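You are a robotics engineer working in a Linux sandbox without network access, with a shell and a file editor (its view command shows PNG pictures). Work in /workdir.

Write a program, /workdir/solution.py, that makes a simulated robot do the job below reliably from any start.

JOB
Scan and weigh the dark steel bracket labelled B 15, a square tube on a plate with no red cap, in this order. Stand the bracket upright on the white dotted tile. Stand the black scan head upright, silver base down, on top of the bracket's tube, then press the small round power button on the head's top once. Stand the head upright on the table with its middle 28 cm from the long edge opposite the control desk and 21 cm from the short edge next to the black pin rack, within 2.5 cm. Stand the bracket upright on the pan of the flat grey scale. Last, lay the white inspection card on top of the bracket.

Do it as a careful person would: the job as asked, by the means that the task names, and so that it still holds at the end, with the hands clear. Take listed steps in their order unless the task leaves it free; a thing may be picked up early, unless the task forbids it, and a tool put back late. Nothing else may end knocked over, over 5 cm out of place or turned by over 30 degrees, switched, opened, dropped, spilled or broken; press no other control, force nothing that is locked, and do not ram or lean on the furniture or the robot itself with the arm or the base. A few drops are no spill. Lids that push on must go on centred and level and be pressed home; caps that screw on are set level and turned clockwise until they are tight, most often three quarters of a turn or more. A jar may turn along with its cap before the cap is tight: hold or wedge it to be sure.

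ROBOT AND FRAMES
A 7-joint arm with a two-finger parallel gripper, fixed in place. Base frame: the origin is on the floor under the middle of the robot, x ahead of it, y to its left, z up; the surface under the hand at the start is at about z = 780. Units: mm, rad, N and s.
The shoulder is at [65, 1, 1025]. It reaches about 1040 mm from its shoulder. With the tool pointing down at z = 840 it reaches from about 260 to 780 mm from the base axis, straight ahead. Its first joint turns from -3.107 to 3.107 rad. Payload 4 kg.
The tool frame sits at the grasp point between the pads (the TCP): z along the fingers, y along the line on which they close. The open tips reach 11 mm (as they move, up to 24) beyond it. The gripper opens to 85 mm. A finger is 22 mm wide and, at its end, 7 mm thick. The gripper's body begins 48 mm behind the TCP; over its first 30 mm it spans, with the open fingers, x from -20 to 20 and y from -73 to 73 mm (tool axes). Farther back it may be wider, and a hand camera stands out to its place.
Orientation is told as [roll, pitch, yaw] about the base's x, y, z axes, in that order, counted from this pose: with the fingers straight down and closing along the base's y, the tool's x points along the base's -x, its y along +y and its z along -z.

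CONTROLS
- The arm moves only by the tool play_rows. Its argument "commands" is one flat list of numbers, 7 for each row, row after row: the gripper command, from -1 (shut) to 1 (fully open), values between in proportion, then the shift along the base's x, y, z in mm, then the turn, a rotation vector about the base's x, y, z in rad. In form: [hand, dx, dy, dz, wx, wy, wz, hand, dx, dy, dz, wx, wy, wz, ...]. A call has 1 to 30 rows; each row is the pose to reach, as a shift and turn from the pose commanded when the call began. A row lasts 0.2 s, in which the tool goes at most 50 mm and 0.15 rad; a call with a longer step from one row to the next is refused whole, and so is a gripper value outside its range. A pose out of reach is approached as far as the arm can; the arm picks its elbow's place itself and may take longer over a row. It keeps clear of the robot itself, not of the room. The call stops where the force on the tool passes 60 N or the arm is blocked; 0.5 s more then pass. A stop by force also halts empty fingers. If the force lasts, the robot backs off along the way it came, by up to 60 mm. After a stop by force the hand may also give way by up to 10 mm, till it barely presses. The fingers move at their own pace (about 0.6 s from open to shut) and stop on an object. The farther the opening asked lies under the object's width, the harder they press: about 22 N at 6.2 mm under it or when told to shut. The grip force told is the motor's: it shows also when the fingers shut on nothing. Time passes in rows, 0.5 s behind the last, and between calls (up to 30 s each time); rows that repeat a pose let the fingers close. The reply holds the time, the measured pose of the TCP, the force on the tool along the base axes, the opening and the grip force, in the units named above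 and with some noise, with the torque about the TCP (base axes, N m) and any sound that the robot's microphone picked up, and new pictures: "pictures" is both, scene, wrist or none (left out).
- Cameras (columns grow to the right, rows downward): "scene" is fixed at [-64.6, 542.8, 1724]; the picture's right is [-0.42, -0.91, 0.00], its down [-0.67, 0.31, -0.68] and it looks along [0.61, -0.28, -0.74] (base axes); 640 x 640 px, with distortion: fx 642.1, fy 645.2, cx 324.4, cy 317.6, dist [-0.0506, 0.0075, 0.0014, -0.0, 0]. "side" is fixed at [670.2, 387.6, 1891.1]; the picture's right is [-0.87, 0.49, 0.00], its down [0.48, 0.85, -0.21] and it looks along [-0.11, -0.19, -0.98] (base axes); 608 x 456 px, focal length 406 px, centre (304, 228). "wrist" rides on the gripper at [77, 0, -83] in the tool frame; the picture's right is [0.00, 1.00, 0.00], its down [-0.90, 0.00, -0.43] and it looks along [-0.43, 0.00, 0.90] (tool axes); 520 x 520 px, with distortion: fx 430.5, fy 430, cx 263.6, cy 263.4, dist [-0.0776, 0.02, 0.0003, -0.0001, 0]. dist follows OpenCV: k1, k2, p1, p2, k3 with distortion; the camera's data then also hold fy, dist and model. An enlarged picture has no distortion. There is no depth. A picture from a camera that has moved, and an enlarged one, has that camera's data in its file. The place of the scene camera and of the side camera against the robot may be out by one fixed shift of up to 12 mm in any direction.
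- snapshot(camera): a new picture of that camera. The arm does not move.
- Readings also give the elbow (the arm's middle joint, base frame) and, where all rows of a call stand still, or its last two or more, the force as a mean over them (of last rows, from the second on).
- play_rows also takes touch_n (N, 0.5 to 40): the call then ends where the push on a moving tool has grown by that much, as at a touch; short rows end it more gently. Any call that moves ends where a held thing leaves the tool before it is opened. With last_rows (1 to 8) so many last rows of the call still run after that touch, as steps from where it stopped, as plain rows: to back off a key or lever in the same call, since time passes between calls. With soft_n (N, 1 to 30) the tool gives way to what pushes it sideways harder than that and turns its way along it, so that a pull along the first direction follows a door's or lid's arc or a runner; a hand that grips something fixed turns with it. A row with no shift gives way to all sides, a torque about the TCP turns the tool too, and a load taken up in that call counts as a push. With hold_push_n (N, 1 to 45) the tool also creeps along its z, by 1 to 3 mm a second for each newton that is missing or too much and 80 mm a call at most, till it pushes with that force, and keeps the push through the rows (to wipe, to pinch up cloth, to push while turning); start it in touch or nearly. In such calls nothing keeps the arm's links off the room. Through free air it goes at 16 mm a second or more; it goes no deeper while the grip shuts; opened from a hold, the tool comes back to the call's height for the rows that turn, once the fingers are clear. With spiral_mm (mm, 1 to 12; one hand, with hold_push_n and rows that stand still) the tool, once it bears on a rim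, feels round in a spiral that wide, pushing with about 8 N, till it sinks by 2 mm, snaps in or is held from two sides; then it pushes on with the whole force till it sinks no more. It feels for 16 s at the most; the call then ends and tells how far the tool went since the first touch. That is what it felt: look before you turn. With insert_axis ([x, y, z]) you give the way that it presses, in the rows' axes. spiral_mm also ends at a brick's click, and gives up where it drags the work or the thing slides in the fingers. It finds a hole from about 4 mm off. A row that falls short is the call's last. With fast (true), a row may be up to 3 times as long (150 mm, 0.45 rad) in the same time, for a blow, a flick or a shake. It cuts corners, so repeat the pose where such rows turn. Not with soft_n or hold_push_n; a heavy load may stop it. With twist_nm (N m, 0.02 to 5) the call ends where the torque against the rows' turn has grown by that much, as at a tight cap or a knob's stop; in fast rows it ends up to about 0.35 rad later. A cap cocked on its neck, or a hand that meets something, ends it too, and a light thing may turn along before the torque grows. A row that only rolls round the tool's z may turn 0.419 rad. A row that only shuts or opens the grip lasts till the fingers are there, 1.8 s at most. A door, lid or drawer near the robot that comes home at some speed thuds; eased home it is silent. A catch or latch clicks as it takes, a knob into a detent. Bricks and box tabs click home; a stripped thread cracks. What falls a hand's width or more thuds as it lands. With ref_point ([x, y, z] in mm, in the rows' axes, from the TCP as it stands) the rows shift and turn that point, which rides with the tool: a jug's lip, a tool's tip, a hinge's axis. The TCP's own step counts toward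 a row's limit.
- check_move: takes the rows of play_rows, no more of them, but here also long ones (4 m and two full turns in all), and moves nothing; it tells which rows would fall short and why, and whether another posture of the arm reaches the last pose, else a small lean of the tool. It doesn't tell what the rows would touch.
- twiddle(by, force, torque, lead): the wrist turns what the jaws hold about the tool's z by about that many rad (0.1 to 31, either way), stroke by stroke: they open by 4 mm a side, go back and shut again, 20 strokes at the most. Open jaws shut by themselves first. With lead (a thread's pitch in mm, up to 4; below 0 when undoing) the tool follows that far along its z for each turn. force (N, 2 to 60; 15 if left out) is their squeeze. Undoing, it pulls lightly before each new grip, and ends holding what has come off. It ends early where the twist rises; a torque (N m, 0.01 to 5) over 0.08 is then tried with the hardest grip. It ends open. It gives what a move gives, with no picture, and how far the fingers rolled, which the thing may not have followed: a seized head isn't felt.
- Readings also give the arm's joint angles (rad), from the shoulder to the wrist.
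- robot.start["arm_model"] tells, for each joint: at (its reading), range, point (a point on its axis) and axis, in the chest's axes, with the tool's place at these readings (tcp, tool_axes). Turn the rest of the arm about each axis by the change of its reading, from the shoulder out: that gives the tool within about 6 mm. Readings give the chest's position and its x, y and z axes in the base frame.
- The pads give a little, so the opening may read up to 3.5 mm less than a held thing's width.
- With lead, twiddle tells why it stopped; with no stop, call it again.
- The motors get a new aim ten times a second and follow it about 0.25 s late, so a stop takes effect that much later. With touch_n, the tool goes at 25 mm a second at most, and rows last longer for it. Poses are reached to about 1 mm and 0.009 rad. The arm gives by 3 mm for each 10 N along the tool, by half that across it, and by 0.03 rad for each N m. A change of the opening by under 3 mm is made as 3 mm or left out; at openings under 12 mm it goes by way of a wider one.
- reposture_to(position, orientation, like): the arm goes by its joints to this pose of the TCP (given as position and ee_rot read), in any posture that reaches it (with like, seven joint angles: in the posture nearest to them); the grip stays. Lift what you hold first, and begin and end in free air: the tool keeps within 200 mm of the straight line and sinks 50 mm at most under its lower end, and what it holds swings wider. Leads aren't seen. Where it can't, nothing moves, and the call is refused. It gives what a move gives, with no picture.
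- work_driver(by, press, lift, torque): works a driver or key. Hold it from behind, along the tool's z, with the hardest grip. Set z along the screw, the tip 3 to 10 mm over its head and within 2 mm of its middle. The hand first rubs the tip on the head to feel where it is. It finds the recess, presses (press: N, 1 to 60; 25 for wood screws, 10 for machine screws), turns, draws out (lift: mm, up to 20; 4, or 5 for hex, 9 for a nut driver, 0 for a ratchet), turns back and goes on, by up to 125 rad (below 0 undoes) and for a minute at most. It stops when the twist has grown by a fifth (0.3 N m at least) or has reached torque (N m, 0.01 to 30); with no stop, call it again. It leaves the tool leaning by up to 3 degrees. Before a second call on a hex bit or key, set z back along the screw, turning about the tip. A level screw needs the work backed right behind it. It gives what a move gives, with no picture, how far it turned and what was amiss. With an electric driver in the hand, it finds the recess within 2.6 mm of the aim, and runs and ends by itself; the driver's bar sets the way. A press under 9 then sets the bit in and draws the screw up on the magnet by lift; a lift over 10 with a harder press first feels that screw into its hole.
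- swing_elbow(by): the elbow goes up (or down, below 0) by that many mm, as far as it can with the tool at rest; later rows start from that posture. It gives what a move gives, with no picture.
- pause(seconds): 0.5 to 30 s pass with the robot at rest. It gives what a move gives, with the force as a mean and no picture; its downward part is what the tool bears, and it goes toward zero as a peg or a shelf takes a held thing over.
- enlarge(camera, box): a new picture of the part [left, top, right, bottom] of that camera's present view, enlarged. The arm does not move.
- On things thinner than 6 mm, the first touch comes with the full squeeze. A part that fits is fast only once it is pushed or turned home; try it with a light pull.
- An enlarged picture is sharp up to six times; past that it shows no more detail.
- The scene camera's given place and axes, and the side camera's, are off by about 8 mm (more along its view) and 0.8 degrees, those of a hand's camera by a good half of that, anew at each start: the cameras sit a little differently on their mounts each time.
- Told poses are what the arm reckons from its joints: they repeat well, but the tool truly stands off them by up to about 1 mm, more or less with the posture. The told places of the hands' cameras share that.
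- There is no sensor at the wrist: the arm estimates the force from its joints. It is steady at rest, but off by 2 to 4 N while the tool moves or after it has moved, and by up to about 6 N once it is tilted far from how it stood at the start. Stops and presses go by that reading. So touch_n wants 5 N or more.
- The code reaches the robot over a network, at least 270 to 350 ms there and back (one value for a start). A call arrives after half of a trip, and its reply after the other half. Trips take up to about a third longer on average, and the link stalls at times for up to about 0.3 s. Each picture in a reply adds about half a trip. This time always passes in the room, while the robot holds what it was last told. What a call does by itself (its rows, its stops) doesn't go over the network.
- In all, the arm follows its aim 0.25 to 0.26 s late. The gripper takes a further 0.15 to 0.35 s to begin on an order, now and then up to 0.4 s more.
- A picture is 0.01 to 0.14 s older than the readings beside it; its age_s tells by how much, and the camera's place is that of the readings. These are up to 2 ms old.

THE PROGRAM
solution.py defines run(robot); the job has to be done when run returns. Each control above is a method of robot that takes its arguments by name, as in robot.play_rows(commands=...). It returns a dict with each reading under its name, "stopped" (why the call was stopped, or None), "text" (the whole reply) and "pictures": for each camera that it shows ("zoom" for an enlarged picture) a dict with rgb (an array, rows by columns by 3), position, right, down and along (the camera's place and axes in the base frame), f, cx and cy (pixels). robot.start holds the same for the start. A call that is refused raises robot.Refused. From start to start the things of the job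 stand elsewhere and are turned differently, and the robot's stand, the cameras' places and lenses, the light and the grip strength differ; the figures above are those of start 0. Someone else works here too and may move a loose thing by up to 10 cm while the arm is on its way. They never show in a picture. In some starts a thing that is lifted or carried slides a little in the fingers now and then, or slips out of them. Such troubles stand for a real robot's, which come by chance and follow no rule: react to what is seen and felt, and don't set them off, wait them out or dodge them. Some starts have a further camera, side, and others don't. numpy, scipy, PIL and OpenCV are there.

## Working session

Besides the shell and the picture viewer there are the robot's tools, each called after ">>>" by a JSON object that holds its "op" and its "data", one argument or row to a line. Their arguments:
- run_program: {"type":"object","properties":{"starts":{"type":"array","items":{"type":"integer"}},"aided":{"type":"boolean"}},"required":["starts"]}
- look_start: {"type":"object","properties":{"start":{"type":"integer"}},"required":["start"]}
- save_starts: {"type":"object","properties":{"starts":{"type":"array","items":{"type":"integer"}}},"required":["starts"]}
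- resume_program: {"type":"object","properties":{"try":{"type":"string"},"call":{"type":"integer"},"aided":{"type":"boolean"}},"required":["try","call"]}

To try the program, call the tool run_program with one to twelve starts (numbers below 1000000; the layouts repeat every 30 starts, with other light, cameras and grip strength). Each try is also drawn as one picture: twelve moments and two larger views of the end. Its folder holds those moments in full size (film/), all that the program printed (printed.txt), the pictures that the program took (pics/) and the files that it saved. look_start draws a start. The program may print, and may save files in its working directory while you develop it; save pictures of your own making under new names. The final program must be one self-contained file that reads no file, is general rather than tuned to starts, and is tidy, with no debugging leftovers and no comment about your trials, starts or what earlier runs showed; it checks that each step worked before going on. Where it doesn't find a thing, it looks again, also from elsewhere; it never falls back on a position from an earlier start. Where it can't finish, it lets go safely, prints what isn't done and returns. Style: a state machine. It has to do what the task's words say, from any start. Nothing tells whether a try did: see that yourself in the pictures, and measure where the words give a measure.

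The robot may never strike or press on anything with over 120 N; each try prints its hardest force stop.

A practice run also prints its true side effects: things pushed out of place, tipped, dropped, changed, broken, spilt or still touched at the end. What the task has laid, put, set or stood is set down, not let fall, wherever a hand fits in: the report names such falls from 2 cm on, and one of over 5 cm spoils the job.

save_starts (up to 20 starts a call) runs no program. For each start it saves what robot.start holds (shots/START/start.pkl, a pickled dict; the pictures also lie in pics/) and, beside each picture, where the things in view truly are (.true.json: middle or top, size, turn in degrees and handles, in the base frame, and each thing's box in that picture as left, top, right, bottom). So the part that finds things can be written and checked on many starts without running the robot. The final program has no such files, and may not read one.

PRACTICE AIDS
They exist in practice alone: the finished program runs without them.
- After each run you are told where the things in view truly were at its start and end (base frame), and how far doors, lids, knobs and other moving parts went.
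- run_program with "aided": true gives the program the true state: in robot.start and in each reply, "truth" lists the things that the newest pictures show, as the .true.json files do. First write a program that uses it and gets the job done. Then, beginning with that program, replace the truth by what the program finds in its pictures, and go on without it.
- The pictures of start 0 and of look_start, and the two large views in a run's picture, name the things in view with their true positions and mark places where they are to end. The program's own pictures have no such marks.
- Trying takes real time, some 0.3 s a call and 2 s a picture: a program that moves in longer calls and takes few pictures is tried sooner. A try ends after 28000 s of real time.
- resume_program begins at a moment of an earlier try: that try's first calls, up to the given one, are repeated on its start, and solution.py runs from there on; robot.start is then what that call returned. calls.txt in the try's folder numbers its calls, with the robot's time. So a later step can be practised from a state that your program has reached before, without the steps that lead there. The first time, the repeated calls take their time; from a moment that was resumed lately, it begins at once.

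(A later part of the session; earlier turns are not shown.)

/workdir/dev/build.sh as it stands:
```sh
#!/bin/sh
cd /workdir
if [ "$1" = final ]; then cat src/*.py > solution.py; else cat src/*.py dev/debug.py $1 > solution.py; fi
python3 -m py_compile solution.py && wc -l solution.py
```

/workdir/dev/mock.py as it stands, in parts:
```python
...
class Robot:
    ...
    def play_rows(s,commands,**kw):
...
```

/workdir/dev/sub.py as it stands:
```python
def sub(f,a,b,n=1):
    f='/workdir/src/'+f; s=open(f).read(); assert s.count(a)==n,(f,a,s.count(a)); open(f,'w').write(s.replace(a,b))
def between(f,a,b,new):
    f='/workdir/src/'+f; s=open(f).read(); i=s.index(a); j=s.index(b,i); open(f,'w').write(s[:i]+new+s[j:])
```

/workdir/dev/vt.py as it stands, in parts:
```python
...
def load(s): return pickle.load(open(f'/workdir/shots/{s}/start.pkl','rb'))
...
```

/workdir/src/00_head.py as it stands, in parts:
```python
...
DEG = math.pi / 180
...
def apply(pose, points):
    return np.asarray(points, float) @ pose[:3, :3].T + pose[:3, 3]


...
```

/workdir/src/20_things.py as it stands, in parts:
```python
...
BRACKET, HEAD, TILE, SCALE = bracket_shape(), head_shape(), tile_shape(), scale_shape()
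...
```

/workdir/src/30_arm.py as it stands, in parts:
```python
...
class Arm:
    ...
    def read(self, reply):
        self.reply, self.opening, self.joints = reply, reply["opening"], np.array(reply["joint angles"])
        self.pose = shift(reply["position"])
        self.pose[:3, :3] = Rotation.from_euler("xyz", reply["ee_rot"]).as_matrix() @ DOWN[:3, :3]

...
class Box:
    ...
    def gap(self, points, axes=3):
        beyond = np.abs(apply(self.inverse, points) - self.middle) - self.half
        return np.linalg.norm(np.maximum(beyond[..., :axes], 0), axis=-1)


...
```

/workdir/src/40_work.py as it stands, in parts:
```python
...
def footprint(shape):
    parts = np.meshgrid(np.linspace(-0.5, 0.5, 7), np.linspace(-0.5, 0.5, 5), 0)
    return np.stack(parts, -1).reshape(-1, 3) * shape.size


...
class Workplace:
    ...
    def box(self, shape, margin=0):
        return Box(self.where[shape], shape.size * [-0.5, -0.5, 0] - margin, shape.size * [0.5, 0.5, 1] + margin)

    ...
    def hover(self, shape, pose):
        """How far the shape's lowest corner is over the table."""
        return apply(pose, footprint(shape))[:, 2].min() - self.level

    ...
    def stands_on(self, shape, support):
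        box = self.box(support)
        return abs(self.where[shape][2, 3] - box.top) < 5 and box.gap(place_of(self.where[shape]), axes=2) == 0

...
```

>>> {"op": "run_program", "data": {
  "starts": [4500,4501,4502,4503,4504,4505,4506,4507,4508,4509],
  "aided": false
}}

```text
start 4500: the program ran to its end; ended at 561 s after 219 calls; force stops 0; side effects: none; picture: runs/034_start4500/film.png
truly, at the start (base frame, mm): welded bracket middle [359.0, 51.0, 815.0], turned -12.0 degrees; calibration tile middle [392.0, 429.0, 788.0], turned -178.0 degrees; black scan head middle [656.0, 34.0, 868.0], turned -90.0 degrees; scan head power button middle [675.0, -14.0, 923.0], slid to -0.0 (shut 0.0, open 2.0); welding table top top [665.0, 390.0, 780.0], turned 180.0 degrees; parts scale pan top [700.0, 356.0, 798.0], turned 180.0 degrees; index card middle [591.0, 601.0, 781.0], turned 147.0 degrees
truly, at the end (base frame, mm): welded bracket middle [710.0, 354.0, 833.0], turned -11.0 degrees; calibration tile middle [392.0, 429.0, 788.0], turned -178.0 degrees; black scan head middle [503.0, -69.0, 868.0], turned -121.0 degrees; scan head power button middle [494.0, -120.0, 923.0], slid to -0.0 (shut 0.0, open 2.0); welding table top top [665.0, 390.0, 780.0], turned 180.0 degrees; parts scale pan top [700.0, 356.0, 798.0], turned 180.0 degrees; index card middle [701.0, 355.0, 869.0], turned 174.0 degrees; pack catch lever middle [508.0, -59.0, 964.0], turned to 0.0 degrees (shut 0.0, open 90.0); battery pack middle [522.0, -36.0, 939.0], turned -121.0 degrees; large go gauge pin middle [805.0, -30.0, 817.0], turned 180.0 degrees; large no-go gauge pin middle [805.0, -84.0, 817.0], turned -160.0 degrees; medium go gauge pin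 middle [805.0, -137.0, 817.0], turned -140.0 degrees
truly, parts that move: scan head power button slides from 0 (shut) to 2 (open) mm: -0 at the start, -0 to 1.4 on the way, -0 at the end; parts scale tare button slides from 0 (shut) to 2 (open) mm: -0 at the start, -0 to -0 on the way, -0 at the end; pack catch lever turns from 0 (shut) to 90 (open) degrees: 0 at the start, 0 to 0 on the way, 0 at the end; emergency stop button slides from 0 (shut) to 8 (open) mm: 0 at the start, 0 to 0 on the way, 0 at the end; reset button slides from 0 (shut) to 4 (open) mm: -0 at the start, -0 to -0 on the way, -0 at the end; far clamp lever turns from 0 (shut) to 90 (open) degrees: 0 at the start, 0 to 0 on the way, 0 at the end; hatch down button slides from 0 (shut) to 4 (open) mm: -0 at the start, -0 to -0 on the way, -0 at the end; near clamp lever turns from 0 (shut) to 90 (open) degrees: 0 at the start, 0 to 0 on the way, 0 at the end
Could not stand the bracket on the tile: the bracket is not where it was seen.
The job is done.

start 4501: the program ran to its end; ended at 626 s after 229 calls; force stops 0; side effects: none; picture: runs/034_start4501/film.png
truly, at the start (base frame, mm): welded bracket middle [344.0, 61.0, 815.0], turned -143.0 degrees; calibration tile middle [576.0, 48.0, 788.0], turned -163.0 degrees; black scan head middle [788.0, -83.0, 868.0], turned -90.0 degrees; scan head power button middle [807.0, -131.0, 923.0], slid to -0.0 (shut 0.0, open 2.0); welding table top top [665.0, 190.0, 780.0], turned 180.0 degrees; parts scale pan top [700.0, 242.0, 798.0], turned 180.0 degrees; index card middle [664.0, 489.0, 781.0], turned 32.0 degrees
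truly, at the end (base frame, mm): welded bracket middle [701.0, 233.0, 833.0], turned -86.0 degrees; calibration tile middle [576.0, 48.0, 788.0], turned -163.0 degrees; black scan head middle [500.0, -270.0, 868.0], turned -151.0 degrees; scan head power button middle [467.0, -310.0, 923.0], slid to -0.0 (shut 0.0, open 2.0); welding table top top [665.0, 190.0, 780.0], turned 180.0 degrees; parts scale pan top [700.0, 242.0, 798.0], turned 180.0 degrees; index card middle [700.0, 241.0, 869.0], turned -33.0 degrees; pack catch lever middle [510.0, -265.0, 964.0], turned to 0.0 degrees (shut 0.0, open 90.0); battery pack middle [533.0, -252.0, 939.0], turned -151.0 degrees; large go gauge pin middle [805.0, -230.0, 817.0], turned 180.0 degrees; large no-go gauge pin middle [805.0, -284.0, 817.0], turned -160.0 degrees; medium go gauge pin middle [805.0, -337.0, 817.0], turned -140.0 degrees
truly, parts that move: scan head power button slides from 0 (shut) to 2 (open) mm: -0 at the start, -0 to 1.5 on the way, -0 at the end; pack catch lever turns from 0 (shut) to 90 (open) degrees: 0 at the start, 0 to 0 on the way, 0 at the end; emergency stop button slides from 0 (shut) to 8 (open) mm: 0 at the start, 0 to 0 on the way, 0 at the end; parts scale tare button slides from 0 (shut) to 2 (open) mm: -0 at the start, -0 to -0 on the way, -0 at the end; reset button slides from 0 (shut) to 4 (open) mm: -0 at the start, -0 to -0 on the way, -0 at the end; hatch down button slides from 0 (shut) to 4 (open) mm: -0 at the start, -0 to -0 on the way, -0 at the end; near clamp arm turns from 0 (shut) to 55 (open) degrees: -0.3 at the start, -0.3 to -0.3 on the way, -0.3 at the end; far clamp lever turns from 0 (shut) to 90 (open) degrees: 0 at the start, 0 to 0 on the way, 0 at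 the end
Could not stand the bracket on the tile: the bracket is not where it was seen.
The job is done.

start 4502: the program ran to its end; ended at 564 s after 215 calls; force stops 0; side effects: none; picture: runs/034_start4502/film.png
truly, at the start (base frame, mm): welded bracket middle [305.0, 55.0, 815.0], turned 114.0 degrees; calibration tile middle [521.0, 180.0, 788.0], turned 94.0 degrees; black scan head middle [716.0, -22.0, 868.0], turned -90.0 degrees; scan head power button middle [735.0, -70.0, 923.0], slid to -0.0 (shut 0.0, open 2.0); welding table top top [665.0, 340.0, 780.0], turned 180.0 degrees; parts scale pan top [700.0, 186.0, 798.0], turned 180.0 degrees; index card middle [562.0, 502.0, 781.0], turned 144.0 degrees; pack catch lever middle [716.0, -11.0, 964.0], turned to 0.0 degrees (shut 0.0, open 90.0); battery pack middle [716.0, 16.0, 939.0], turned -90.0 degrees
truly, at the end (base frame, mm): welded bracket middle [693.0, 188.0, 833.0], turned 174.0 degrees; calibration tile middle [521.0, 180.0, 788.0], turned 94.0 degrees; black scan head middle [503.0, -119.0, 868.0], turned -150.0 degrees; scan head power button middle [471.0, -160.0, 923.0], slid to -0.0 (shut 0.0, open 2.0); welding table top top [665.0, 340.0, 780.0], turned 180.0 degrees; parts scale pan top [700.0, 186.0, 798.0], turned 180.0 degrees; index card middle [701.0, 188.0, 869.0], turned 145.0 degrees; pack catch lever middle [513.0, -114.0, 964.0], turned to 0.0 degrees (shut 0.0, open 90.0); battery pack middle [536.0, -100.0, 939.0], turned -150.0 degrees; large go gauge pin middle [805.0, -80.0, 817.0], turned 180.0 degrees; large no-go gauge pin middle [805.0, -134.0, 817.0], turned -160.0 degrees; medium go gauge pin middle [805.0, -187.0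, 817.0], turned -140.0 degrees
truly, parts that move: scan head power button slides from 0 (shut) to 2 (open) mm: -0 at the start, -0 to 1.4 on the way, -0 at the end; pack catch lever turns from 0 (shut) to 90 (open) degrees: 0 at the start, 0 to 0 on the way, 0 at the end; parts scale tare button slides from 0 (shut) to 2 (open) mm: -0 at the start, -0 to -0 on the way, -0 at the end; emergency stop button slides from 0 (shut) to 8 (open) mm: 0 at the start, 0 to 0 on the way, 0 at the end; near clamp arm turns from 0 (shut) to 55 (open) degrees: -0.3 at the start, -0.3 to -0.3 on the way, -0.3 at the end; reset button slides from 0 (shut) to 4 (open) mm: -0 at the start, -0 to -0 on the way, -0 at the end; far clamp lever turns from 0 (shut) to 90 (open) degrees: 0 at the start, 0 to 0 on the way, 0 at the end; hatch down button slides from 0 (shut) to 4 (open) mm: -0 at the start, -0 to -0 on the way, -0 at the end
The job is done.

start 4503: the program ran to its end; ended at 552 s after 213 calls; force stops 0; side effects: none; picture: runs/034_start4503/film.png
truly, at the start (base frame, mm): welded bracket middle [385.0, 89.0, 815.0], turned -62.0 degrees; calibration tile middle [371.0, 249.0, 788.0], turned 146.0 degrees; black scan head middle [783.0, 104.0, 868.0], turned -90.0 degrees; scan head power button middle [802.0, 55.0, 923.0], slid to -0.0 (shut 0.0, open 2.0); welding table top top [715.0, 390.0, 780.0], turned -180.0 degrees; parts scale pan top [711.0, 312.0, 798.0], turned -180.0 degrees; index card middle [535.0, 412.0, 781.0], turned 99.0 degrees
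truly, at the end (base frame, mm): welded bracket middle [716.0, 305.0, 833.0], turned -63.0 degrees; calibration tile middle [371.0, 249.0, 788.0], turned 146.0 degrees; black scan head middle [553.0, -67.0, 868.0], turned -119.0 degrees; scan head power button middle [546.0, -119.0, 923.0], slid to -0.0 (shut 0.0, open 2.0); welding table top top [715.0, 390.0, 780.0], turned -180.0 degrees; parts scale pan top [711.0, 312.0, 798.0], turned -180.0 degrees; index card middle [713.0, 314.0, 869.0], turned -34.0 degrees; pack catch lever middle [558.0, -58.0, 964.0], turned to 0.0 degrees (shut 0.0, open 90.0); battery pack middle [572.0, -34.0, 939.0], turned -119.0 degrees; large go gauge pin middle [855.0, -30.0, 817.0], turned -180.0 degrees; large no-go gauge pin middle [855.0, -83.0, 817.0], turned -160.0 degrees
truly, parts that move: scan head power button slides from 0 (shut) to 2 (open) mm: -0 at the start, -0 to 1.3 on the way, -0 at the end; parts scale tare button slides from 0 (shut) to 2 (open) mm: -0 at the start, -0 to -0 on the way, -0 at the end; pack catch lever turns from 0 (shut) to 90 (open) degrees: 0 at the start, 0 to 0 on the way, 0 at the end; near clamp arm turns from 0 (shut) to 55 (open) degrees: -0.3 at the start, -0.3 to -0.3 on the way, -0.3 at the end; emergency stop button slides from 0 (shut) to 8 (open) mm: 0 at the start, 0 to 0 on the way, 0 at the end; reset button slides from 0 (shut) to 4 (open) mm: -0 at the start, -0 to -0 on the way, -0 at the end; far clamp lever turns from 0 (shut) to 90 (open) degrees: 0 at the start, 0 to 0 on the way, 0 at the end; near clamp lever turns from 0 (shut) to 90 (open) degrees: 0 at the start, 0 to 0 on the way, 0 at the end
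Could not slide the card over the table's edge: the card is not where it was seen.
The job is done.

start 4504: the program ran to its end; ended at 591 s after 225 calls; force stops 0; side effects: none; picture: runs/034_start4504/film.png
truly, at the start (base frame, mm): welded bracket middle [299.0, 145.0, 815.0], turned 13.0 degrees; calibration tile middle [507.0, 312.0, 788.0], turned 33.0 degrees; black scan head middle [725.0, 115.0, 868.0], turned -90.0 degrees; scan head power button middle [744.0, 66.0, 923.0], slid to -0.0 (shut 0.0, open 2.0); welding table top top [615.0, 390.0, 780.0], turned -180.0 degrees; parts scale pan top [696.0, 312.0, 798.0], turned -180.0 degrees; index card middle [465.0, 688.0, 781.0], turned 146.0 degrees; pack catch lever middle [725.0, 125.0, 964.0], turned to 0.0 degrees (shut 0.0, open 90.0)
truly, at the end (base frame, mm): welded bracket middle [704.0, 319.0, 833.0], turned 43.0 degrees; calibration tile middle [507.0, 312.0, 788.0], turned 33.0 degrees; black scan head middle [451.0, -69.0, 868.0], turned -120.0 degrees; scan head power button middle [443.0, -120.0, 923.0], slid to -0.0 (shut 0.0, open 2.0); welding table top top [615.0, 390.0, 780.0], turned -180.0 degrees; parts scale pan top [696.0, 312.0, 798.0], turned -180.0 degrees; index card middle [698.0, 313.0, 869.0], turned 145.0 degrees; pack catch lever middle [456.0, -59.0, 964.0], turned to 0.0 degrees (shut 0.0, open 90.0); battery pack middle [470.0, -36.0, 939.0], turned -120.0 degrees; large go gauge pin middle [755.0, -30.0, 817.0], turned -180.0 degrees; large no-go gauge pin middle [755.0, -83.0, 817.0], turned -160.0 degrees; medium go gauge pin middle [755.0, -137.0, 817.0], turned -140.0 degrees; small go gauge pin middle [755.0, -190.0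, 817.0], turned -120.0 degrees
truly, parts that move: scan head power button slides from 0 (shut) to 2 (open) mm: -0 at the start, -0 to 1.5 on the way, -0 at the end; pack catch lever turns from 0 (shut) to 90 (open) degrees: 0 at the start, 0 to 0 on the way, 0 at the end; parts scale tare button slides from 0 (shut) to 2 (open) mm: -0 at the start, -0 to -0 on the way, -0 at the end; emergency stop button slides from 0 (shut) to 8 (open) mm: 0 at the start, 0 to 0 on the way, 0 at the end; reset button slides from 0 (shut) to 4 (open) mm: -0 at the start, -0 to -0 on the way, -0 at the end; far clamp lever turns from 0 (shut) to 90 (open) degrees: 0 at the start, 0 to 0 on the way, 0 at the end; near clamp arm turns from 0 (shut) to 55 (open) degrees: -0.3 at the start, -0.3 to -0.3 on the way, -0.3 at the end; near clamp lever turns from 0 (shut) to 90 (open) degrees: 0 at the start, 0 to 0 on the way, 0 at the end
Could not slide the card over the table's edge: the card is not where it was seen.
The job is done.

start 4505: the program ran to its end; ended at 659 s after 243 calls; force stops 0; side effects: none; picture: runs/034_start4505/film.png
truly, at the start (base frame, mm): welded bracket middle [508.0, -88.0, 815.0], turned 111.0 degrees; calibration tile middle [266.0, 182.0, 788.0], turned -100.0 degrees; black scan head middle [583.0, 102.0, 868.0], turned -90.0 degrees; scan head power button middle [602.0, 53.0, 923.0], slid to -0.0 (shut 0.0, open 2.0); welding table top top [665.0, 390.0, 780.0], turned -180.0 degrees; parts scale pan top [648.0, 312.0, 798.0], turned -180.0 degrees; index card middle [478.0, 289.0, 781.0], turned -12.0 degrees; pack catch lever middle [583.0, 112.0, 964.0], turned to 0.0 degrees (shut 0.0, open 90.0); battery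 pack middle [583.0, 140.0, 939.0], turned -90.0 degrees
truly, at the end (base frame, mm): welded bracket middle [655.0, 319.0, 833.0], turned 51.0 degrees; calibration tile middle [266.0, 182.0, 788.0], turned -100.0 degrees; black scan head middle [502.0, -66.0, 868.0], turned -91.0 degrees; scan head power button middle [521.0, -115.0, 923.0], slid to -0.0 (shut 0.0, open 2.0); welding table top top [665.0, 390.0, 780.0], turned -180.0 degrees; parts scale pan top [648.0, 312.0, 798.0], turned -180.0 degrees; index card middle [649.0, 313.0, 869.0], turned -35.0 degrees; pack catch lever middle [503.0, -55.0, 964.0], turned to 0.0 degrees (shut 0.0, open 90.0); battery pack middle [503.0, -28.0, 939.0], turned -91.0 degrees; large go gauge pin middle [805.0, -30.0, 817.0], turned -180.0 degrees; large no-go gauge pin middle [805.0, -83.0, 817.0], turned -160.0 degrees; medium go gauge pin middle [805.0, -137.0, 817.0], turned -140.0 degrees
truly, parts that move: scan head power button slides from 0 (shut) to 2 (open) mm: -0 at the start, -0 to 1.5 on the way, -0 at the end; pack catch lever turns from 0 (shut) to 90 (open) degrees: 0 at the start, 0 to 0 on the way, 0 at the end; parts scale tare button slides from 0 (shut) to 2 (open) mm: -0 at the start, -0 to -0 on the way, -0 at the end; emergency stop button slides from 0 (shut) to 8 (open) mm: 0 at the start, 0 to 0 on the way, 0 at the end; reset button slides from 0 (shut) to 4 (open) mm: -0 at the start, -0 to -0 on the way, -0 at the end; far clamp lever turns from 0 (shut) to 90 (open) degrees: 0 at the start, 0 to 0 on the way, 0 at the end; hatch down button slides from 0 (shut) to 4 (open) mm: -0 at the start, -0 to -0 on the way, -0 at the end; near clamp lever turns from 0 (shut) to 90 (open) degrees: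 0 at the start, 0 to 0 on the way, 0 at the end
Could not stand the bracket on the scale: the bracket is not between the fingers.
Could not stand the bracket on the scale: the bracket is not between the fingers.
Could not stand the bracket on the scale: the bracket is not between the fingers.
The job is done.

start 4506: the program ran to its end; ended at 500 s after 195 calls; force stops 0; side effects: none; picture: runs/034_start4506/film.png
truly, at the start (base frame, mm): welded bracket middle [404.0, 55.0, 815.0], turned -135.0 degrees; calibration tile middle [342.0, 301.0, 788.0], turned -33.0 degrees; black scan head middle [579.0, 78.0, 868.0], turned -90.0 degrees; scan head power button middle [598.0, 30.0, 923.0], slid to -0.0 (shut 0.0, open 2.0); welding table top top [715.0, 440.0, 780.0], turned 180.0 degrees; parts scale pan top [634.0, 362.0, 798.0], turned 180.0 degrees; index card middle [604.0, 552.0, 781.0], turned -180.0 degrees; pack catch lever middle [579.0, 89.0, 964.0], turned to 0.0 degrees (shut 0.0, open 90.0); battery pack middle [579.0, 116.0, 939.0], turned -90.0 degrees
truly, at the end (base frame, mm): welded bracket middle [628.0, 356.0, 833.0], turned -134.0 degrees; calibration tile middle [342.0, 301.0, 788.0], turned -33.0 degrees; black scan head middle [551.0, -18.0, 868.0], turned -120.0 degrees; scan head power button middle [543.0, -69.0, 923.0], slid to -0.0 (shut 0.0, open 2.0); welding table top top [715.0, 440.0, 780.0], turned 180.0 degrees; parts scale pan top [634.0, 362.0, 798.0], turned 180.0 degrees; index card middle [633.0, 364.0, 869.0], turned 145.0 degrees; pack catch lever middle [557.0, -9.0, 964.0], turned to 0.0 degrees (shut 0.0, open 90.0); battery pack middle [570.0, 15.0, 939.0], turned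 -120.0 degrees; large go gauge pin middle [855.0, 20.0, 817.0], turned 180.0 degrees
truly, parts that move: scan head power button slides from 0 (shut) to 2 (open) mm: -0 at the start, -0 to 1.4 on the way, -0 at the end; pack catch lever turns from 0 (shut) to 90 (open) degrees: 0 at the start, 0 to 0 on the way, 0 at the end; parts scale tare button slides from 0 (shut) to 2 (open) mm: -0 at the start, -0 to -0 on the way, -0 at the end; emergency stop button slides from 0 (shut) to 8 (open) mm: 0 at the start, 0 to 0 on the way, 0 at the end; reset button slides from 0 (shut) to 4 (open) mm: -0 at the start, -0 to -0 on the way, -0 at the end; hatch down button slides from 0 (shut) to 4 (open) mm: -0 at the start, -0 to -0 on the way, -0 at the end; air supply valve turns from 0 (shut) to 90 (open) degrees: 90 at the start, 90 to 90 on the way, 90 at the end
The job is done.

start 4507: the program ran to its end; ended at 515 s after 196 calls; force stops 0; side effects: none; picture: runs/034_start4507/film.png
truly, at the start (base frame, mm): welded bracket middle [427.0, 69.0, 815.0], turned -40.0 degrees; calibration tile middle [508.0, 288.0, 788.0], turned 63.0 degrees; black scan head middle [666.0, 82.0, 868.0], turned -90.0 degrees; scan head power button middle [685.0, 34.0, 923.0], slid to -0.0 (shut 0.0, open 2.0); welding table top top [665.0, 440.0, 780.0], turned 180.0 degrees; parts scale pan top [700.0, 291.0, 798.0], turned 180.0 degrees; index card middle [562.0, 515.0, 781.0], turned 49.0 degrees; pack catch lever middle [666.0, 93.0, 964.0], turned to 0.0 degrees (shut 0.0, open 90.0)
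truly, at the end (base frame, mm): welded bracket middle [700.0, 292.0, 833.0], turned -36.0 degrees; calibration tile middle [508.0, 288.0, 788.0], turned 63.0 degrees; black scan head middle [501.0, -16.0, 868.0], turned -91.0 degrees; scan head power button middle [520.0, -65.0, 923.0], slid to -0.0 (shut 0.0, open 2.0); welding table top top [665.0, 440.0, 780.0], turned 180.0 degrees; parts scale pan top [700.0, 291.0, 798.0], turned 180.0 degrees; index card middle [691.0, 295.0, 869.0], turned -35.0 degrees; pack catch lever middle [502.0, -5.0, 964.0], turned to 0.0 degrees (shut 0.0, open 90.0); battery pack middle [502.0, 22.0, 939.0], turned -91.0 degrees; large go gauge pin middle [805.0, 20.0, 817.0], turned 180.0 degrees; large no-go gauge pin middle [805.0, -34.0, 817.0], turned -160.0 degrees; medium go gauge pin middle [805.0, -87.0, 817.0], turned -140.0 degrees
truly, parts that move: scan head power button slides from 0 (shut) to 2 (open) mm: -0 at the start, -0 to 1.5 on the way, -0 at the end; pack catch lever turns from 0 (shut) to 90 (open) degrees: 0 at the start, 0 to 0 on the way, 0 at the end; parts scale tare button slides from 0 (shut) to 2 (open) mm: -0 at the start, -0 to -0 on the way, -0 at the end; emergency stop button slides from 0 (shut) to 8 (open) mm: 0 at the start, 0 to 0 on the way, 0 at the end; near clamp arm turns from 0 (shut) to 55 (open) degrees: -0.3 at the start, -0.3 to -0.3 on the way, -0.3 at the end; reset button slides from 0 (shut) to 4 (open) mm: -0 at the start, -0 to -0 on the way, -0 at the end; far clamp lever turns from 0 (shut) to 90 (open) degrees: 0 at the start, 0 to 0 on the way, 0 at the end; hatch down button slides from 0 (shut) to 4 (open) mm: -0 at the start, -0 to -0 on the way, -0 at the end
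The job is done.

start 4508: the program ran to its end; ended at 533 s after 204 calls; force stops 0; side effects: none; picture: runs/034_start4508/film.png
truly, at the start (base frame, mm): welded bracket middle [556.0, -40.0, 815.0], turned 19.0 degrees; calibration tile middle [504.0, 488.0, 788.0], turned -21.0 degrees; black scan head middle [747.0, -5.0, 868.0], turned -90.0 degrees; scan head power button middle [766.0, -53.0, 923.0], slid to -0.0 (shut 0.0, open 2.0); welding table top top [715.0, 390.0, 780.0], turned 180.0 degrees; parts scale pan top [750.0, 379.0, 798.0], turned 180.0 degrees; index card middle [576.0, 308.0, 781.0], turned -24.0 degrees
truly, at the end (base frame, mm): welded bracket middle [760.0, 382.0, 833.0], turned 18.0 degrees; calibration tile middle [504.0, 488.0, 788.0], turned -21.0 degrees; black scan head middle [551.0, -69.0, 868.0], turned -120.0 degrees; scan head power button middle [543.0, -120.0, 923.0], slid to -0.0 (shut 0.0, open 2.0); welding table top top [715.0, 390.0, 780.0], turned 180.0 degrees; parts scale pan top [750.0, 379.0, 798.0], turned 180.0 degrees; index card middle [750.0, 380.0, 869.0], turned -10.0 degrees; pack catch lever middle [557.0, -59.0, 964.0], turned to 0.0 degrees (shut 0.0, open 90.0); battery pack middle [570.0, -36.0, 939.0], turned -120.0 degrees; large go gauge pin middle [855.0, -30.0, 817.0], turned 180.0 degrees; large no-go gauge pin middle [855.0, -84.0, 817.0], turned -160.0 degrees
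truly, parts that move: scan head power button slides from 0 (shut) to 2 (open) mm: -0 at the start, -0 to 1.4 on the way, -0 at the end; parts scale tare button slides from 0 (shut) to 2 (open) mm: -0 at the start, -0 to -0 on the way, -0 at the end; emergency stop button slides from 0 (shut) to 8 (open) mm: 0 at the start, 0 to 0 on the way, 0 at the end; pack catch lever turns from 0 (shut) to 90 (open) degrees: 0 at the start, 0 to 0 on the way, 0 at the end; reset button slides from 0 (shut) to 4 (open) mm: -0 at the start, -0 to -0 on the way, -0 at the end; near clamp arm turns from 0 (shut) to 55 (open) degrees: -0.3 at the start, -0.3 to -0.3 on the way, -0.3 at the end; hatch down button slides from 0 (shut) to 4 (open) mm: -0 at the start, -0 to -0 on the way, -0 at the end; near clamp lever turns from 0 (shut) to 90 (open) degrees: 0 at the start, 0 to 0 on the way, 0 at the end
The job is done.

start 4509: the program ran to its end; ended at 497 s after 184 calls; force stops 0; side effects: none; picture: runs/034_start4509/film.png
truly, at the start (base frame, mm): welded bracket middle [349.0, -174.0, 815.0], turned -166.0 degrees; calibration tile middle [439.0, 423.0, 788.0], turned 105.0 degrees; black scan head middle [662.0, 11.0, 868.0], turned -90.0 degrees; scan head power button middle [681.0, -38.0, 923.0], slid to -0.0 (shut 0.0, open 2.0); welding table top top [665.0, 390.0, 780.0], turned -180.0 degrees; parts scale pan top [700.0, 230.0, 798.0], turned -180.0 degrees; index card middle [543.0, 603.0, 781.0], turned 113.0 degrees; pack catch lever middle [662.0, 21.0, 964.0], turned to 0.0 degrees (shut 0.0, open 90.0); battery pack middle [662.0, 49.0, 939.0], turned -90.0 degrees
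truly, at the end (base frame, mm): welded bracket middle [693.0, 231.0, 833.0], turned -167.0 degrees; calibration tile middle [439.0, 423.0, 788.0], turned 105.0 degrees; black scan head middle [503.0, -69.0, 868.0], turned -91.0 degrees; scan head power button middle [522.0, -118.0, 923.0], slid to -0.0 (shut 0.0, open 2.0); welding table top top [665.0, 390.0, 780.0], turned -180.0 degrees; parts scale pan top [700.0, 230.0, 798.0], turned -180.0 degrees; index card middle [702.0, 234.0, 869.0], turned -32.0 degrees; pack catch lever middle [503.0, -58.0, 964.0], turned to 0.0 degrees (shut 0.0, open 90.0); battery pack middle [503.0, -31.0, 939.0], turned -91.0 degrees; large go gauge pin middle [805.0, -30.0, 817.0], turned -180.0 degrees; large no-go gauge pin middle [805.0, -83.0, 817.0], turned -160.0 degrees; medium go gauge pin middle [805.0, -137.0, 817.0], turned -140.0 degrees
truly, parts that move: scan head power button slides from 0 (shut) to 2 (open) mm: -0 at the start, -0 to 1.5 on the way, -0 at the end; pack catch lever turns from 0 (shut) to 90 (open) degrees: 0 at the start, 0 to 0 on the way, 0 at the end; parts scale tare button slides from 0 (shut) to 2 (open) mm: -0 at the start, -0 to -0 on the way, -0 at the end; emergency stop button slides from 0 (shut) to 8 (open) mm: 0 at the start, 0 to 0 on the way, 0 at the end; reset button slides from 0 (shut) to 4 (open) mm: -0 at the start, -0 to -0 on the way, -0 at the end; near clamp arm turns from 0 (shut) to 55 (open) degrees: -0.3 at the start, -0.3 to -0.3 on the way, -0.3 at the end; far clamp lever turns from 0 (shut) to 90 (open) degrees: 0 at the start, 0 to 0 on the way, 0 at the end; hatch down button slides from 0 (shut) to 4 (open) mm: -0 at the start, -0 to -0 on the way, -0 at the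 end
The job is done.
```

```bash
cd /workdir; python3 - <<'EOF'
import glob,json,numpy as np
from PIL import Image, ImageDraw
d='runs/034_start4505/pics/'
fs=sorted(glob.glob(d+'*_wrist.json'))
rows=[]
for f in fs:
    j=json.load(open(f)); p=np.array(j['position']); a=np.array(j['along'])
    rows.append((f.split('/')[-1][:3],p,a))
near=[r for r in rows if 105<int(r[0])<185]
for n,p,a in near: print(n,p,np.round(a,2))
EOF
```

```text
108 [ 312.6   63.3 1131.1] [-0.04  0.65 -0.76]
114 [ 315.3   31.7 1212.3] [-0.05  0.65 -0.76]
117 [ 392.3  -39.4 1226.5] [-0.42  0.76 -0.5 ]
120 [ 355.    32.1 1109.9] [-0.44  0.76 -0.49]
122 [ 334.9   67.  1054.7] [-0.43  0.76 -0.49]
134 [ 498.8 -305.2 1107.5] [ 0.02  0.87 -0.49]
136 [ 680.   347.  1139.9] [-0.28 -0.16 -0.95]
139 [ 318.4  242.7 1187.7] [-0.27 -0.33 -0.9 ]
141 [ 306.   240.8 1039.1] [-0.23 -0.33 -0.92]
144 [313.8 243.  965.1] [-0.25 -0.34 -0.91]
152 [ 679.5  347.2 1140.2] [-0.27 -0.16 -0.95]
154 [ 300.1  234.7 1178. ] [-0.23 -0.32 -0.92]
156 [ 315.6  243.5 1047.7] [-0.27 -0.33 -0.9 ]
159 [314.9 242.6 965.4] [-0.26 -0.35 -0.9 ]
166 [ 678.3  347.5 1139.7] [-0.28 -0.16 -0.95]
169 [ 299.5  234.9 1177.5] [-0.23 -0.32 -0.92]
171 [ 316.1  242.7 1048.5] [-0.27 -0.33 -0.9 ]
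173 [314.8 241.6 965.5] [-0.26 -0.35 -0.9 ]
181 [ 678.2  347.2 1140.1] [-0.27 -0.16 -0.95]
183 [ 300.4  233.6 1178.7] [-0.23 -0.32 -0.92]
```

```bash
cd /workdir; python3 - <<'EOF'
import glob
from PIL import Image, ImageDraw
d='runs/034_start4505/pics/'
names=[f.split('/')[-1][:3] for f in sorted(glob.glob(d+'*_wrist.png'))]
sel=['141','144','156','159','171','173']+[n for n in names if int(n)>183][:2]
W=Image.new('RGB',(4*330,2*330))
for i,n in enumerate(sel):
    im=Image.open(d+n+'_wrist.png').resize((330,330)); ImageDraw.Draw(im).text((4,4),n,fill='yellow'); W.paste(im,(i%4*330,i//4*330))
W.save('/tmp/v.png')
EOF
grep -h -A1 "touch_n': 10" runs/031*/log.txt runs/021*/log.txt runs/018*/log.txt | grep -o " op [0-9.]* " | awk '$2<66{print $2}' | sort -n | tr '\n' ' '
```

```text
55.9 55.9 55.9 55.9 55.9 55.9 55.9 56.0 56.0 56.0 56.0 56.0 56.0 56.0 56.0 56.0 56.0 56.0 56.0 56.0 56.0 56.0 56.1 56.1 56.1 56.1 56.1 56.1 56.1 56.2 57.7 59.1 59.5 59.9 59.9 59.9 59.9 59.9 59.9 60.0 60.0 60.0 60.0 60.0 60.0 60.0 60.1 60.1 60.1 60.1 60.1 60.1 60.1 60.1 60.1 60.5 
```

View /tmp/v.png

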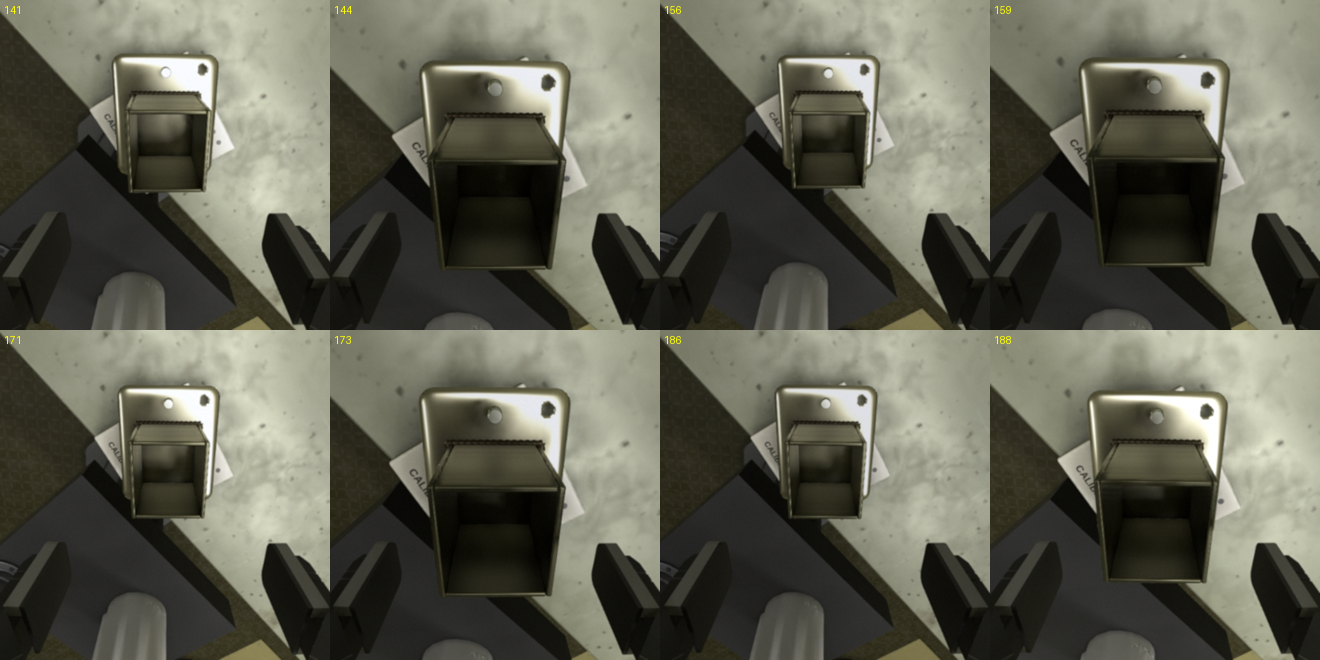

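```bash
cd /workdir; sed -n 141,151p runs/034_start4505/calls.txt; cat > solution.py <<'EOF'
def run(robot):
    print(robot.start["text"][:900])
    for _ in range(2):
        r = robot.play_rows(commands=[-1, 0, 0, 0, 0, 0, 0] * 4, pictures="both")
        print(r["time_s"], r["position"], r["opening"], r["finger_force"], r["wrist_force"], r["stopped"])
EOF
```

```text
141 396.7 s play_rows
142 398.7 s play_rows
143 402.7 s play_rows
144 404.4 s play_rows
145 408.6 s play_rows
146 408.9 s snapshot
147 416.3 s play_rows
148 416.6 s snapshot
149 422.3 s play_rows
150 422.7 s snapshot
151 428.4 s play_rows
```

>>> {"op": "resume_program", "data": {
  "try": "034_start4505",
  "call": 146
}}

```text
start 4505: the program ran to its end; ended at 414 s after 2 calls; force stops 0; side effects: none; picture: runs/035_start4505/film.png
truly, at the start (base frame, mm): welded bracket middle [508.0, -88.0, 815.0], turned 111.0 degrees; calibration tile middle [266.0, 182.0, 788.0], turned -100.0 degrees; black scan head middle [583.0, 102.0, 868.0], turned -90.0 degrees; scan head power button middle [602.0, 53.0, 923.0], slid to -0.0 (shut 0.0, open 2.0); welding table top top [665.0, 390.0, 780.0], turned -180.0 degrees; parts scale pan top [648.0, 312.0, 798.0], turned -180.0 degrees; index card middle [478.0, 289.0, 781.0], turned -12.0 degrees; pack catch lever middle [583.0, 112.0, 964.0], turned to 0.0 degrees (shut 0.0, open 90.0); battery pack middle [583.0, 140.0, 939.0], turned -90.0 degrees
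truly, at the end (base frame, mm): welded bracket middle [275.0, 188.0, 831.0], turned 51.0 degrees; calibration tile middle [266.0, 182.0, 788.0], turned -100.0 degrees; black scan head middle [502.0, -66.0, 868.0], turned -91.0 degrees; scan head power button middle [521.0, -115.0, 923.0], slid to -0.0 (shut 0.0, open 2.0); welding table top top [665.0, 390.0, 780.0], turned -180.0 degrees; parts scale pan top [648.0, 312.0, 798.0], turned -180.0 degrees; index card middle [478.0, 289.0, 781.0], turned -12.0 degrees; parts scale middle [648.0, 330.0, 789.0], turned -180.0 degrees; parts scale tare button middle [593.0, 416.0, 799.0], slid to -0.0 (shut 0.0, open 2.0); emergency stop button middle [920.0, 335.0, 870.0], slid to 0.0 (shut 0.0, open 8.0); battery pack middle [503.0, -28.0, 939.0], turned -91.0 degrees; reset button middle [915.0, 445.0, 844.0], slid to -0.0 (shut 0.0, open 4.0); pack catch lever middle [503.0, -55.0, 964.0], turned to 0.0 degrees (shut 0.0, open 90.0); marker pen middle [678.0, 650.0, 789.0], turned -180.0 degrees; hatch down button middle [915.0, 555.0, 844.0], slid to -0.0 (shut 0.0, open 4.0); far clamp lever middle [1010.0, 283.0, 858.0], turned to 0.0 degrees (shut 0.0, open 90.0)
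truly, parts that move: scan head power button slides from 0 (shut) to 2 (open) mm: -0 at the start, -0 to 1.5 on the way, -0 at the end; pack catch lever turns from 0 (shut) to 90 (open) degrees: 0 at the start, 0 to 0 on the way, 0 at the end; parts scale tare button slides from 0 (shut) to 2 (open) mm: -0 at the start, -0 to -0 on the way, -0 at the end; emergency stop button slides from 0 (shut) to 8 (open) mm: 0 at the start, 0 to 0 on the way, 0 at the end; reset button slides from 0 (shut) to 4 (open) mm: -0 at the start, -0 to -0 on the way, -0 at the end; far clamp lever turns from 0 (shut) to 90 (open) degrees: 0 at the start, 0 to 0 on the way, 0 at the end; hatch down button slides from 0 (shut) to 4 (open) mm: -0 at the start, -0 to -0 on the way, -0 at the end
taken
411.6 [620.3, 314.5, 1047.8] 0.0 27.0 [-1.2, -0.5, -0.6] None
413.5 [620.3, 314.5, 1047.8] 0.0 27.5 [-1.1, -0.4, -0.6] None
```

```bash
cd /workdir; sh dev/build.sh final; md5sum solution.py; ls runs/035*/pics
```

```text
1421 solution.py
634c923694ab6c69727ce61f7887aa94  solution.py
183_wrist.json
183_wrist.png
184_scene.json
184_scene.png
184_wrist.json
184_wrist.png
185_scene.json
185_scene.png
185_wrist.json
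185_wrist.png
```

```bash
cd /workdir; sed -n 96,146p runs/034_start4505/calls.txt | tr '\n' ';'; cat > solution.py <<'EOF'
def run(robot):
    print({k: robot.start[k] for k in ("position", "ee_rot", "opening", "finger_force", "wrist_force", "joint angles")})
    for _ in range(2):
        r = robot.play_rows(commands=[-1, 0, 0, 0, 0, 0, 0] * 4, pictures="wrist")
        print(r["time_s"], r["position"], r["opening"], r["finger_force"], r["wrist_force"], r["stopped"])
EOF
```

```text
96 263.5 s play_rows;97 265.6 s play_rows;98 268.2 s play_rows;99 274.2 s play_rows;100 276.9 s play_rows;101 281.4 s play_rows;102 283.4 s play_rows;103 286.1 s play_rows;104 289.0 s play_rows;105 289.4 s snapshot;106 296.2 s play_rows;107 296.6 s snapshot;108 302.6 s play_rows;109 303.0 s snapshot;110 308.9 s play_rows;111 309.2 s snapshot;112 314.5 s play_rows;113 314.8 s snapshot;114 318.4 s play_rows;115 320.5 s play_rows;116 322.5 s play_rows;117 326.6 s play_rows;118 328.3 s play_rows;119 332.4 s play_rows;120 332.7 s snapshot;121 340.3 s play_rows;122 340.7 s snapshot;123 346.4 s play_rows;124 346.7 s snapshot;125 352.6 s play_rows;126 353.0 s snapshot;127 356.5 s play_rows;128 358.8 s play_rows;129 360.9 s play_rows;130 364.9 s play_rows;131 366.5 s play_rows;132 370.6 s play_rows;133 370.9 s snapshot;134 378.5 s play_rows;135 378.9 s snapshot;136 384.3 s play_rows;137 384.7 s snapshot;138 390.4 s play_rows;139 390.7 s snapshot;140 394.4 s play_rows;141 396.7 s play_rows;142 398.7 s play_rows;143 402.7 s play_rows;144 404.4 s play_rows;145 408.6 s play_rows;146 408.9 s snapshot;
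```

>>> {"op": "resume_program", "data": {
  "try": "034_start4505",
  "call": 115
}}

```text
start 4505: the program ran to its end; ended at 324 s after 2 calls; force stops 0; side effects: bracket is still touched; picture: runs/036_start4505/film.png
truly, at the start (base frame, mm): welded bracket middle [508.0, -88.0, 815.0], turned 111.0 degrees; calibration tile middle [266.0, 182.0, 788.0], turned -100.0 degrees; black scan head middle [583.0, 102.0, 868.0], turned -90.0 degrees; scan head power button middle [602.0, 53.0, 923.0], slid to -0.0 (shut 0.0, open 2.0); welding table top top [665.0, 390.0, 780.0], turned -180.0 degrees; parts scale pan top [648.0, 312.0, 798.0], turned -180.0 degrees; index card middle [478.0, 289.0, 781.0], turned -12.0 degrees; pack catch lever middle [583.0, 112.0, 964.0], turned to 0.0 degrees (shut 0.0, open 90.0); battery pack middle [583.0, 140.0, 939.0], turned -90.0 degrees
truly, at the end (base frame, mm): welded bracket middle [274.0, 190.0, 831.0], turned 51.0 degrees; calibration tile middle [266.0, 182.0, 788.0], turned -100.0 degrees; black scan head middle [502.0, -66.0, 868.0], turned -91.0 degrees; scan head power button middle [521.0, -115.0, 923.0], slid to -0.0 (shut 0.0, open 2.0); welding table top top [665.0, 390.0, 780.0], turned -180.0 degrees; parts scale pan top [648.0, 312.0, 798.0], turned -180.0 degrees; index card middle [478.0, 289.0, 781.0], turned -12.0 degrees; battery pack middle [503.0, -28.0, 939.0], turned -91.0 degrees; pack catch lever middle [503.0, -55.0, 964.0], turned to 0.0 degrees (shut 0.0, open 90.0); parts scale tare button middle [593.0, 416.0, 799.0], slid to -0.0 (shut 0.0, open 2.0); parts scale middle [648.0, 330.0, 789.0], turned -180.0 degrees
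truly, parts that move: scan head power button slides from 0 (shut) to 2 (open) mm: -0 at the start, -0 to 1.5 on the way, -0 at the end; pack catch lever turns from 0 (shut) to 90 (open) degrees: 0 at the start, 0 to 0 on the way, 0 at the end; parts scale tare button slides from 0 (shut) to 2 (open) mm: -0 at the start, -0 to -0 on the way, -0 at the end; emergency stop button slides from 0 (shut) to 8 (open) mm: 0 at the start, 0 to 0 on the way, 0 at the end; reset button slides from 0 (shut) to 4 (open) mm: -0 at the start, -0 to -0 on the way, -0 at the end; far clamp lever turns from 0 (shut) to 90 (open) degrees: 0 at the start, 0 to 0 on the way, 0 at the end; hatch down button slides from 0 (shut) to 4 (open) mm: -0 at the start, -0 to -0 on the way, -0 at the end
{'position': [267.7, 181.7, 831.9], 'ee_rot': [0.021, 0.04, -2.255], 'opening': 62.4, 'finger_force': 32.1, 'wrist_force': [0.4, -0.8, -0.2], 'joint angles': [-0.133, 0.668, -1.232, 2.365, 1.033, 0.784, -0.974]}
322.1 [267.7, 181.9, 831.9] 62.4 31.7 [0.6, -0.9, 1.7] None
323.9 [267.7, 181.9, 831.9] 62.4 31.2 [0.6, -0.8, 0.2] None
```

```bash
cd /workdir; sh dev/build.sh final; md5sum solution.py; ls runs/036*/pics
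```

```text
1421 solution.py
634c923694ab6c69727ce61f7887aa94  solution.py
149_wrist.json
149_wrist.png
150_wrist.json
150_wrist.png
```

```bash
cd /workdir; cat > /tmp/e.py <<'EOF'
exec(open('/workdir/dev/sub.py').read())
between('40_work.py','''        gap = min(self.gaps(shape, pose[None]''','''    def stands_on(''','''        foot, props = apply(pose, footprint(shape)), [self.box(TILE), self.box(SCALE)]
        gaps = np.array([box.gap(foot, axes=2) for box in props])
        sunk = np.array([box.top - foot[:, 2] for box in props]) * (gaps == 0)
        tilt = math.acos(min(pose[2, 2], 1))
        return gaps.min() < 3 and sunk.max() < 6 and -5 < self.hover(shape, pose) < 24 and 2.5 * DEG < tilt < 35 * DEG

''')
EOF
python3 /tmp/e.py; sh dev/build.sh final; python3 dev/unused.py | grep -v "^def"; cat dev/missed.py | head -30; grep -n "^def \|^class " dev/data.py
```

```text
1423 solution.py
[]
[]
"""python3 dev/missed.py out regex run:start ... : montage of the wrist pictures whose SIGHT line matches."""
exec(open('/workdir/dev/data.py').read())
import re
ims=[]
for run in sys.argv[3:]:
  for folder in sorted(glob.glob(f'/workdir/runs/{int(run.split(":")[0]):03d}_start{run.partition(":")[2] or "*"}')):
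    S=shots(folder); i=-1
    for l in open(folder+'/log.txt'):
        if re.match(r'   \. \d+ snapshot',l): i+=1
        if l.startswith('STATE'): st=l.split()[1]
        if l.startswith(('  SIGHT','confirm')) and re.search(sys.argv[2],st+l):
            im=cv2.resize(cv2.imread(S[i][0]),(320,320),interpolation=cv2.INTER_AREA); cv2.putText(im,folder.split('start')[-1]+' '+S[i][0].split('/')[-1][:3]+' '+st,(3,14),0,0.45,(0,0,255),1); ims.append(im)
ims=ims[:20]; ims+=[np.zeros((320,320,3),np.uint8)]*(-len(ims)%5)
cv2.imwrite(sys.argv[1],np.vstack([np.hstack(ims[i:i+5]) for i in range(0,len(ims),5)]))
8:def pic(f):
10:def tpose(t):
13:def shots(folder):
25:def wview(shot,mount=np.eye(4)):
33:def draw(im,shape,pose,view,col=(0,0,255),k=1):
```

```bash
cd /workdir && ls && ls dev src && md5sum solution.py dev/final_v2.py && diff solution.py dev/final_v2.py; cat dev/build.sh
```

```text
__pycache__
dev
pics
runs
shots
solution.py
src
start0
v
dev:
build.sh
c1.py
c2.py
c3.py
c4.py
c5.py
c6.py
c7.py
c8.py
cam0.py
data.py
debug.py
droplog.py
drops.py
ev.py
final_v1.py
final_v2.py
he0.npy
kin0.py
lib0.py
lib1.py
log.py
missed.py
mk.py
mock.py
mont.py
resume.py
sheet.py
slips.py
sub.py
t1.py
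t10.py
t11.py
t12.py
t13.py
t14.py
t15.py
t16.py
t2.py
t3.py
t4.py
t5.py
t6.py
t7.py
t8.py
t9.py
unused.py
vt.py
x1.py

src:
00_head.py
10_vision.py
20_things.py
30_arm.py
40_work.py
50_job.py
6360e87b390a429d21c9e99a76fc5672  solution.py
634c923694ab6c69727ce61f7887aa94  dev/final_v2.py
771,773c771
<         foot, props = apply(pose, footprint(shape)), [self.box(TILE), self.box(SCALE)]
<         gaps = np.array([box.gap(foot, axes=2) for box in props])
<         sunk = np.array([box.top - foot[:, 2] for box in props]) * (gaps == 0)
---
>         gap = min(self.gaps(shape, pose[None], self.box(other))[0] for other in (TILE, SCALE))
775c773
<         return gaps.min() < 3 and sunk.max() < 6 and -5 < self.hover(shape, pose) < 24 and 2.5 * DEG < tilt < 35 * DEG
---
>         return gap < 3 and -5 < self.hover(shape, pose) < 24 and 2.5 * DEG < tilt < 35 * DEG
#!/bin/sh
cd /workdir
if [ "$1" = final ]; then cat src/*.py > solution.py; else cat src/*.py dev/debug.py $1 > solution.py; fi
python3 -m py_compile solution.py && wc -l solution.py
```

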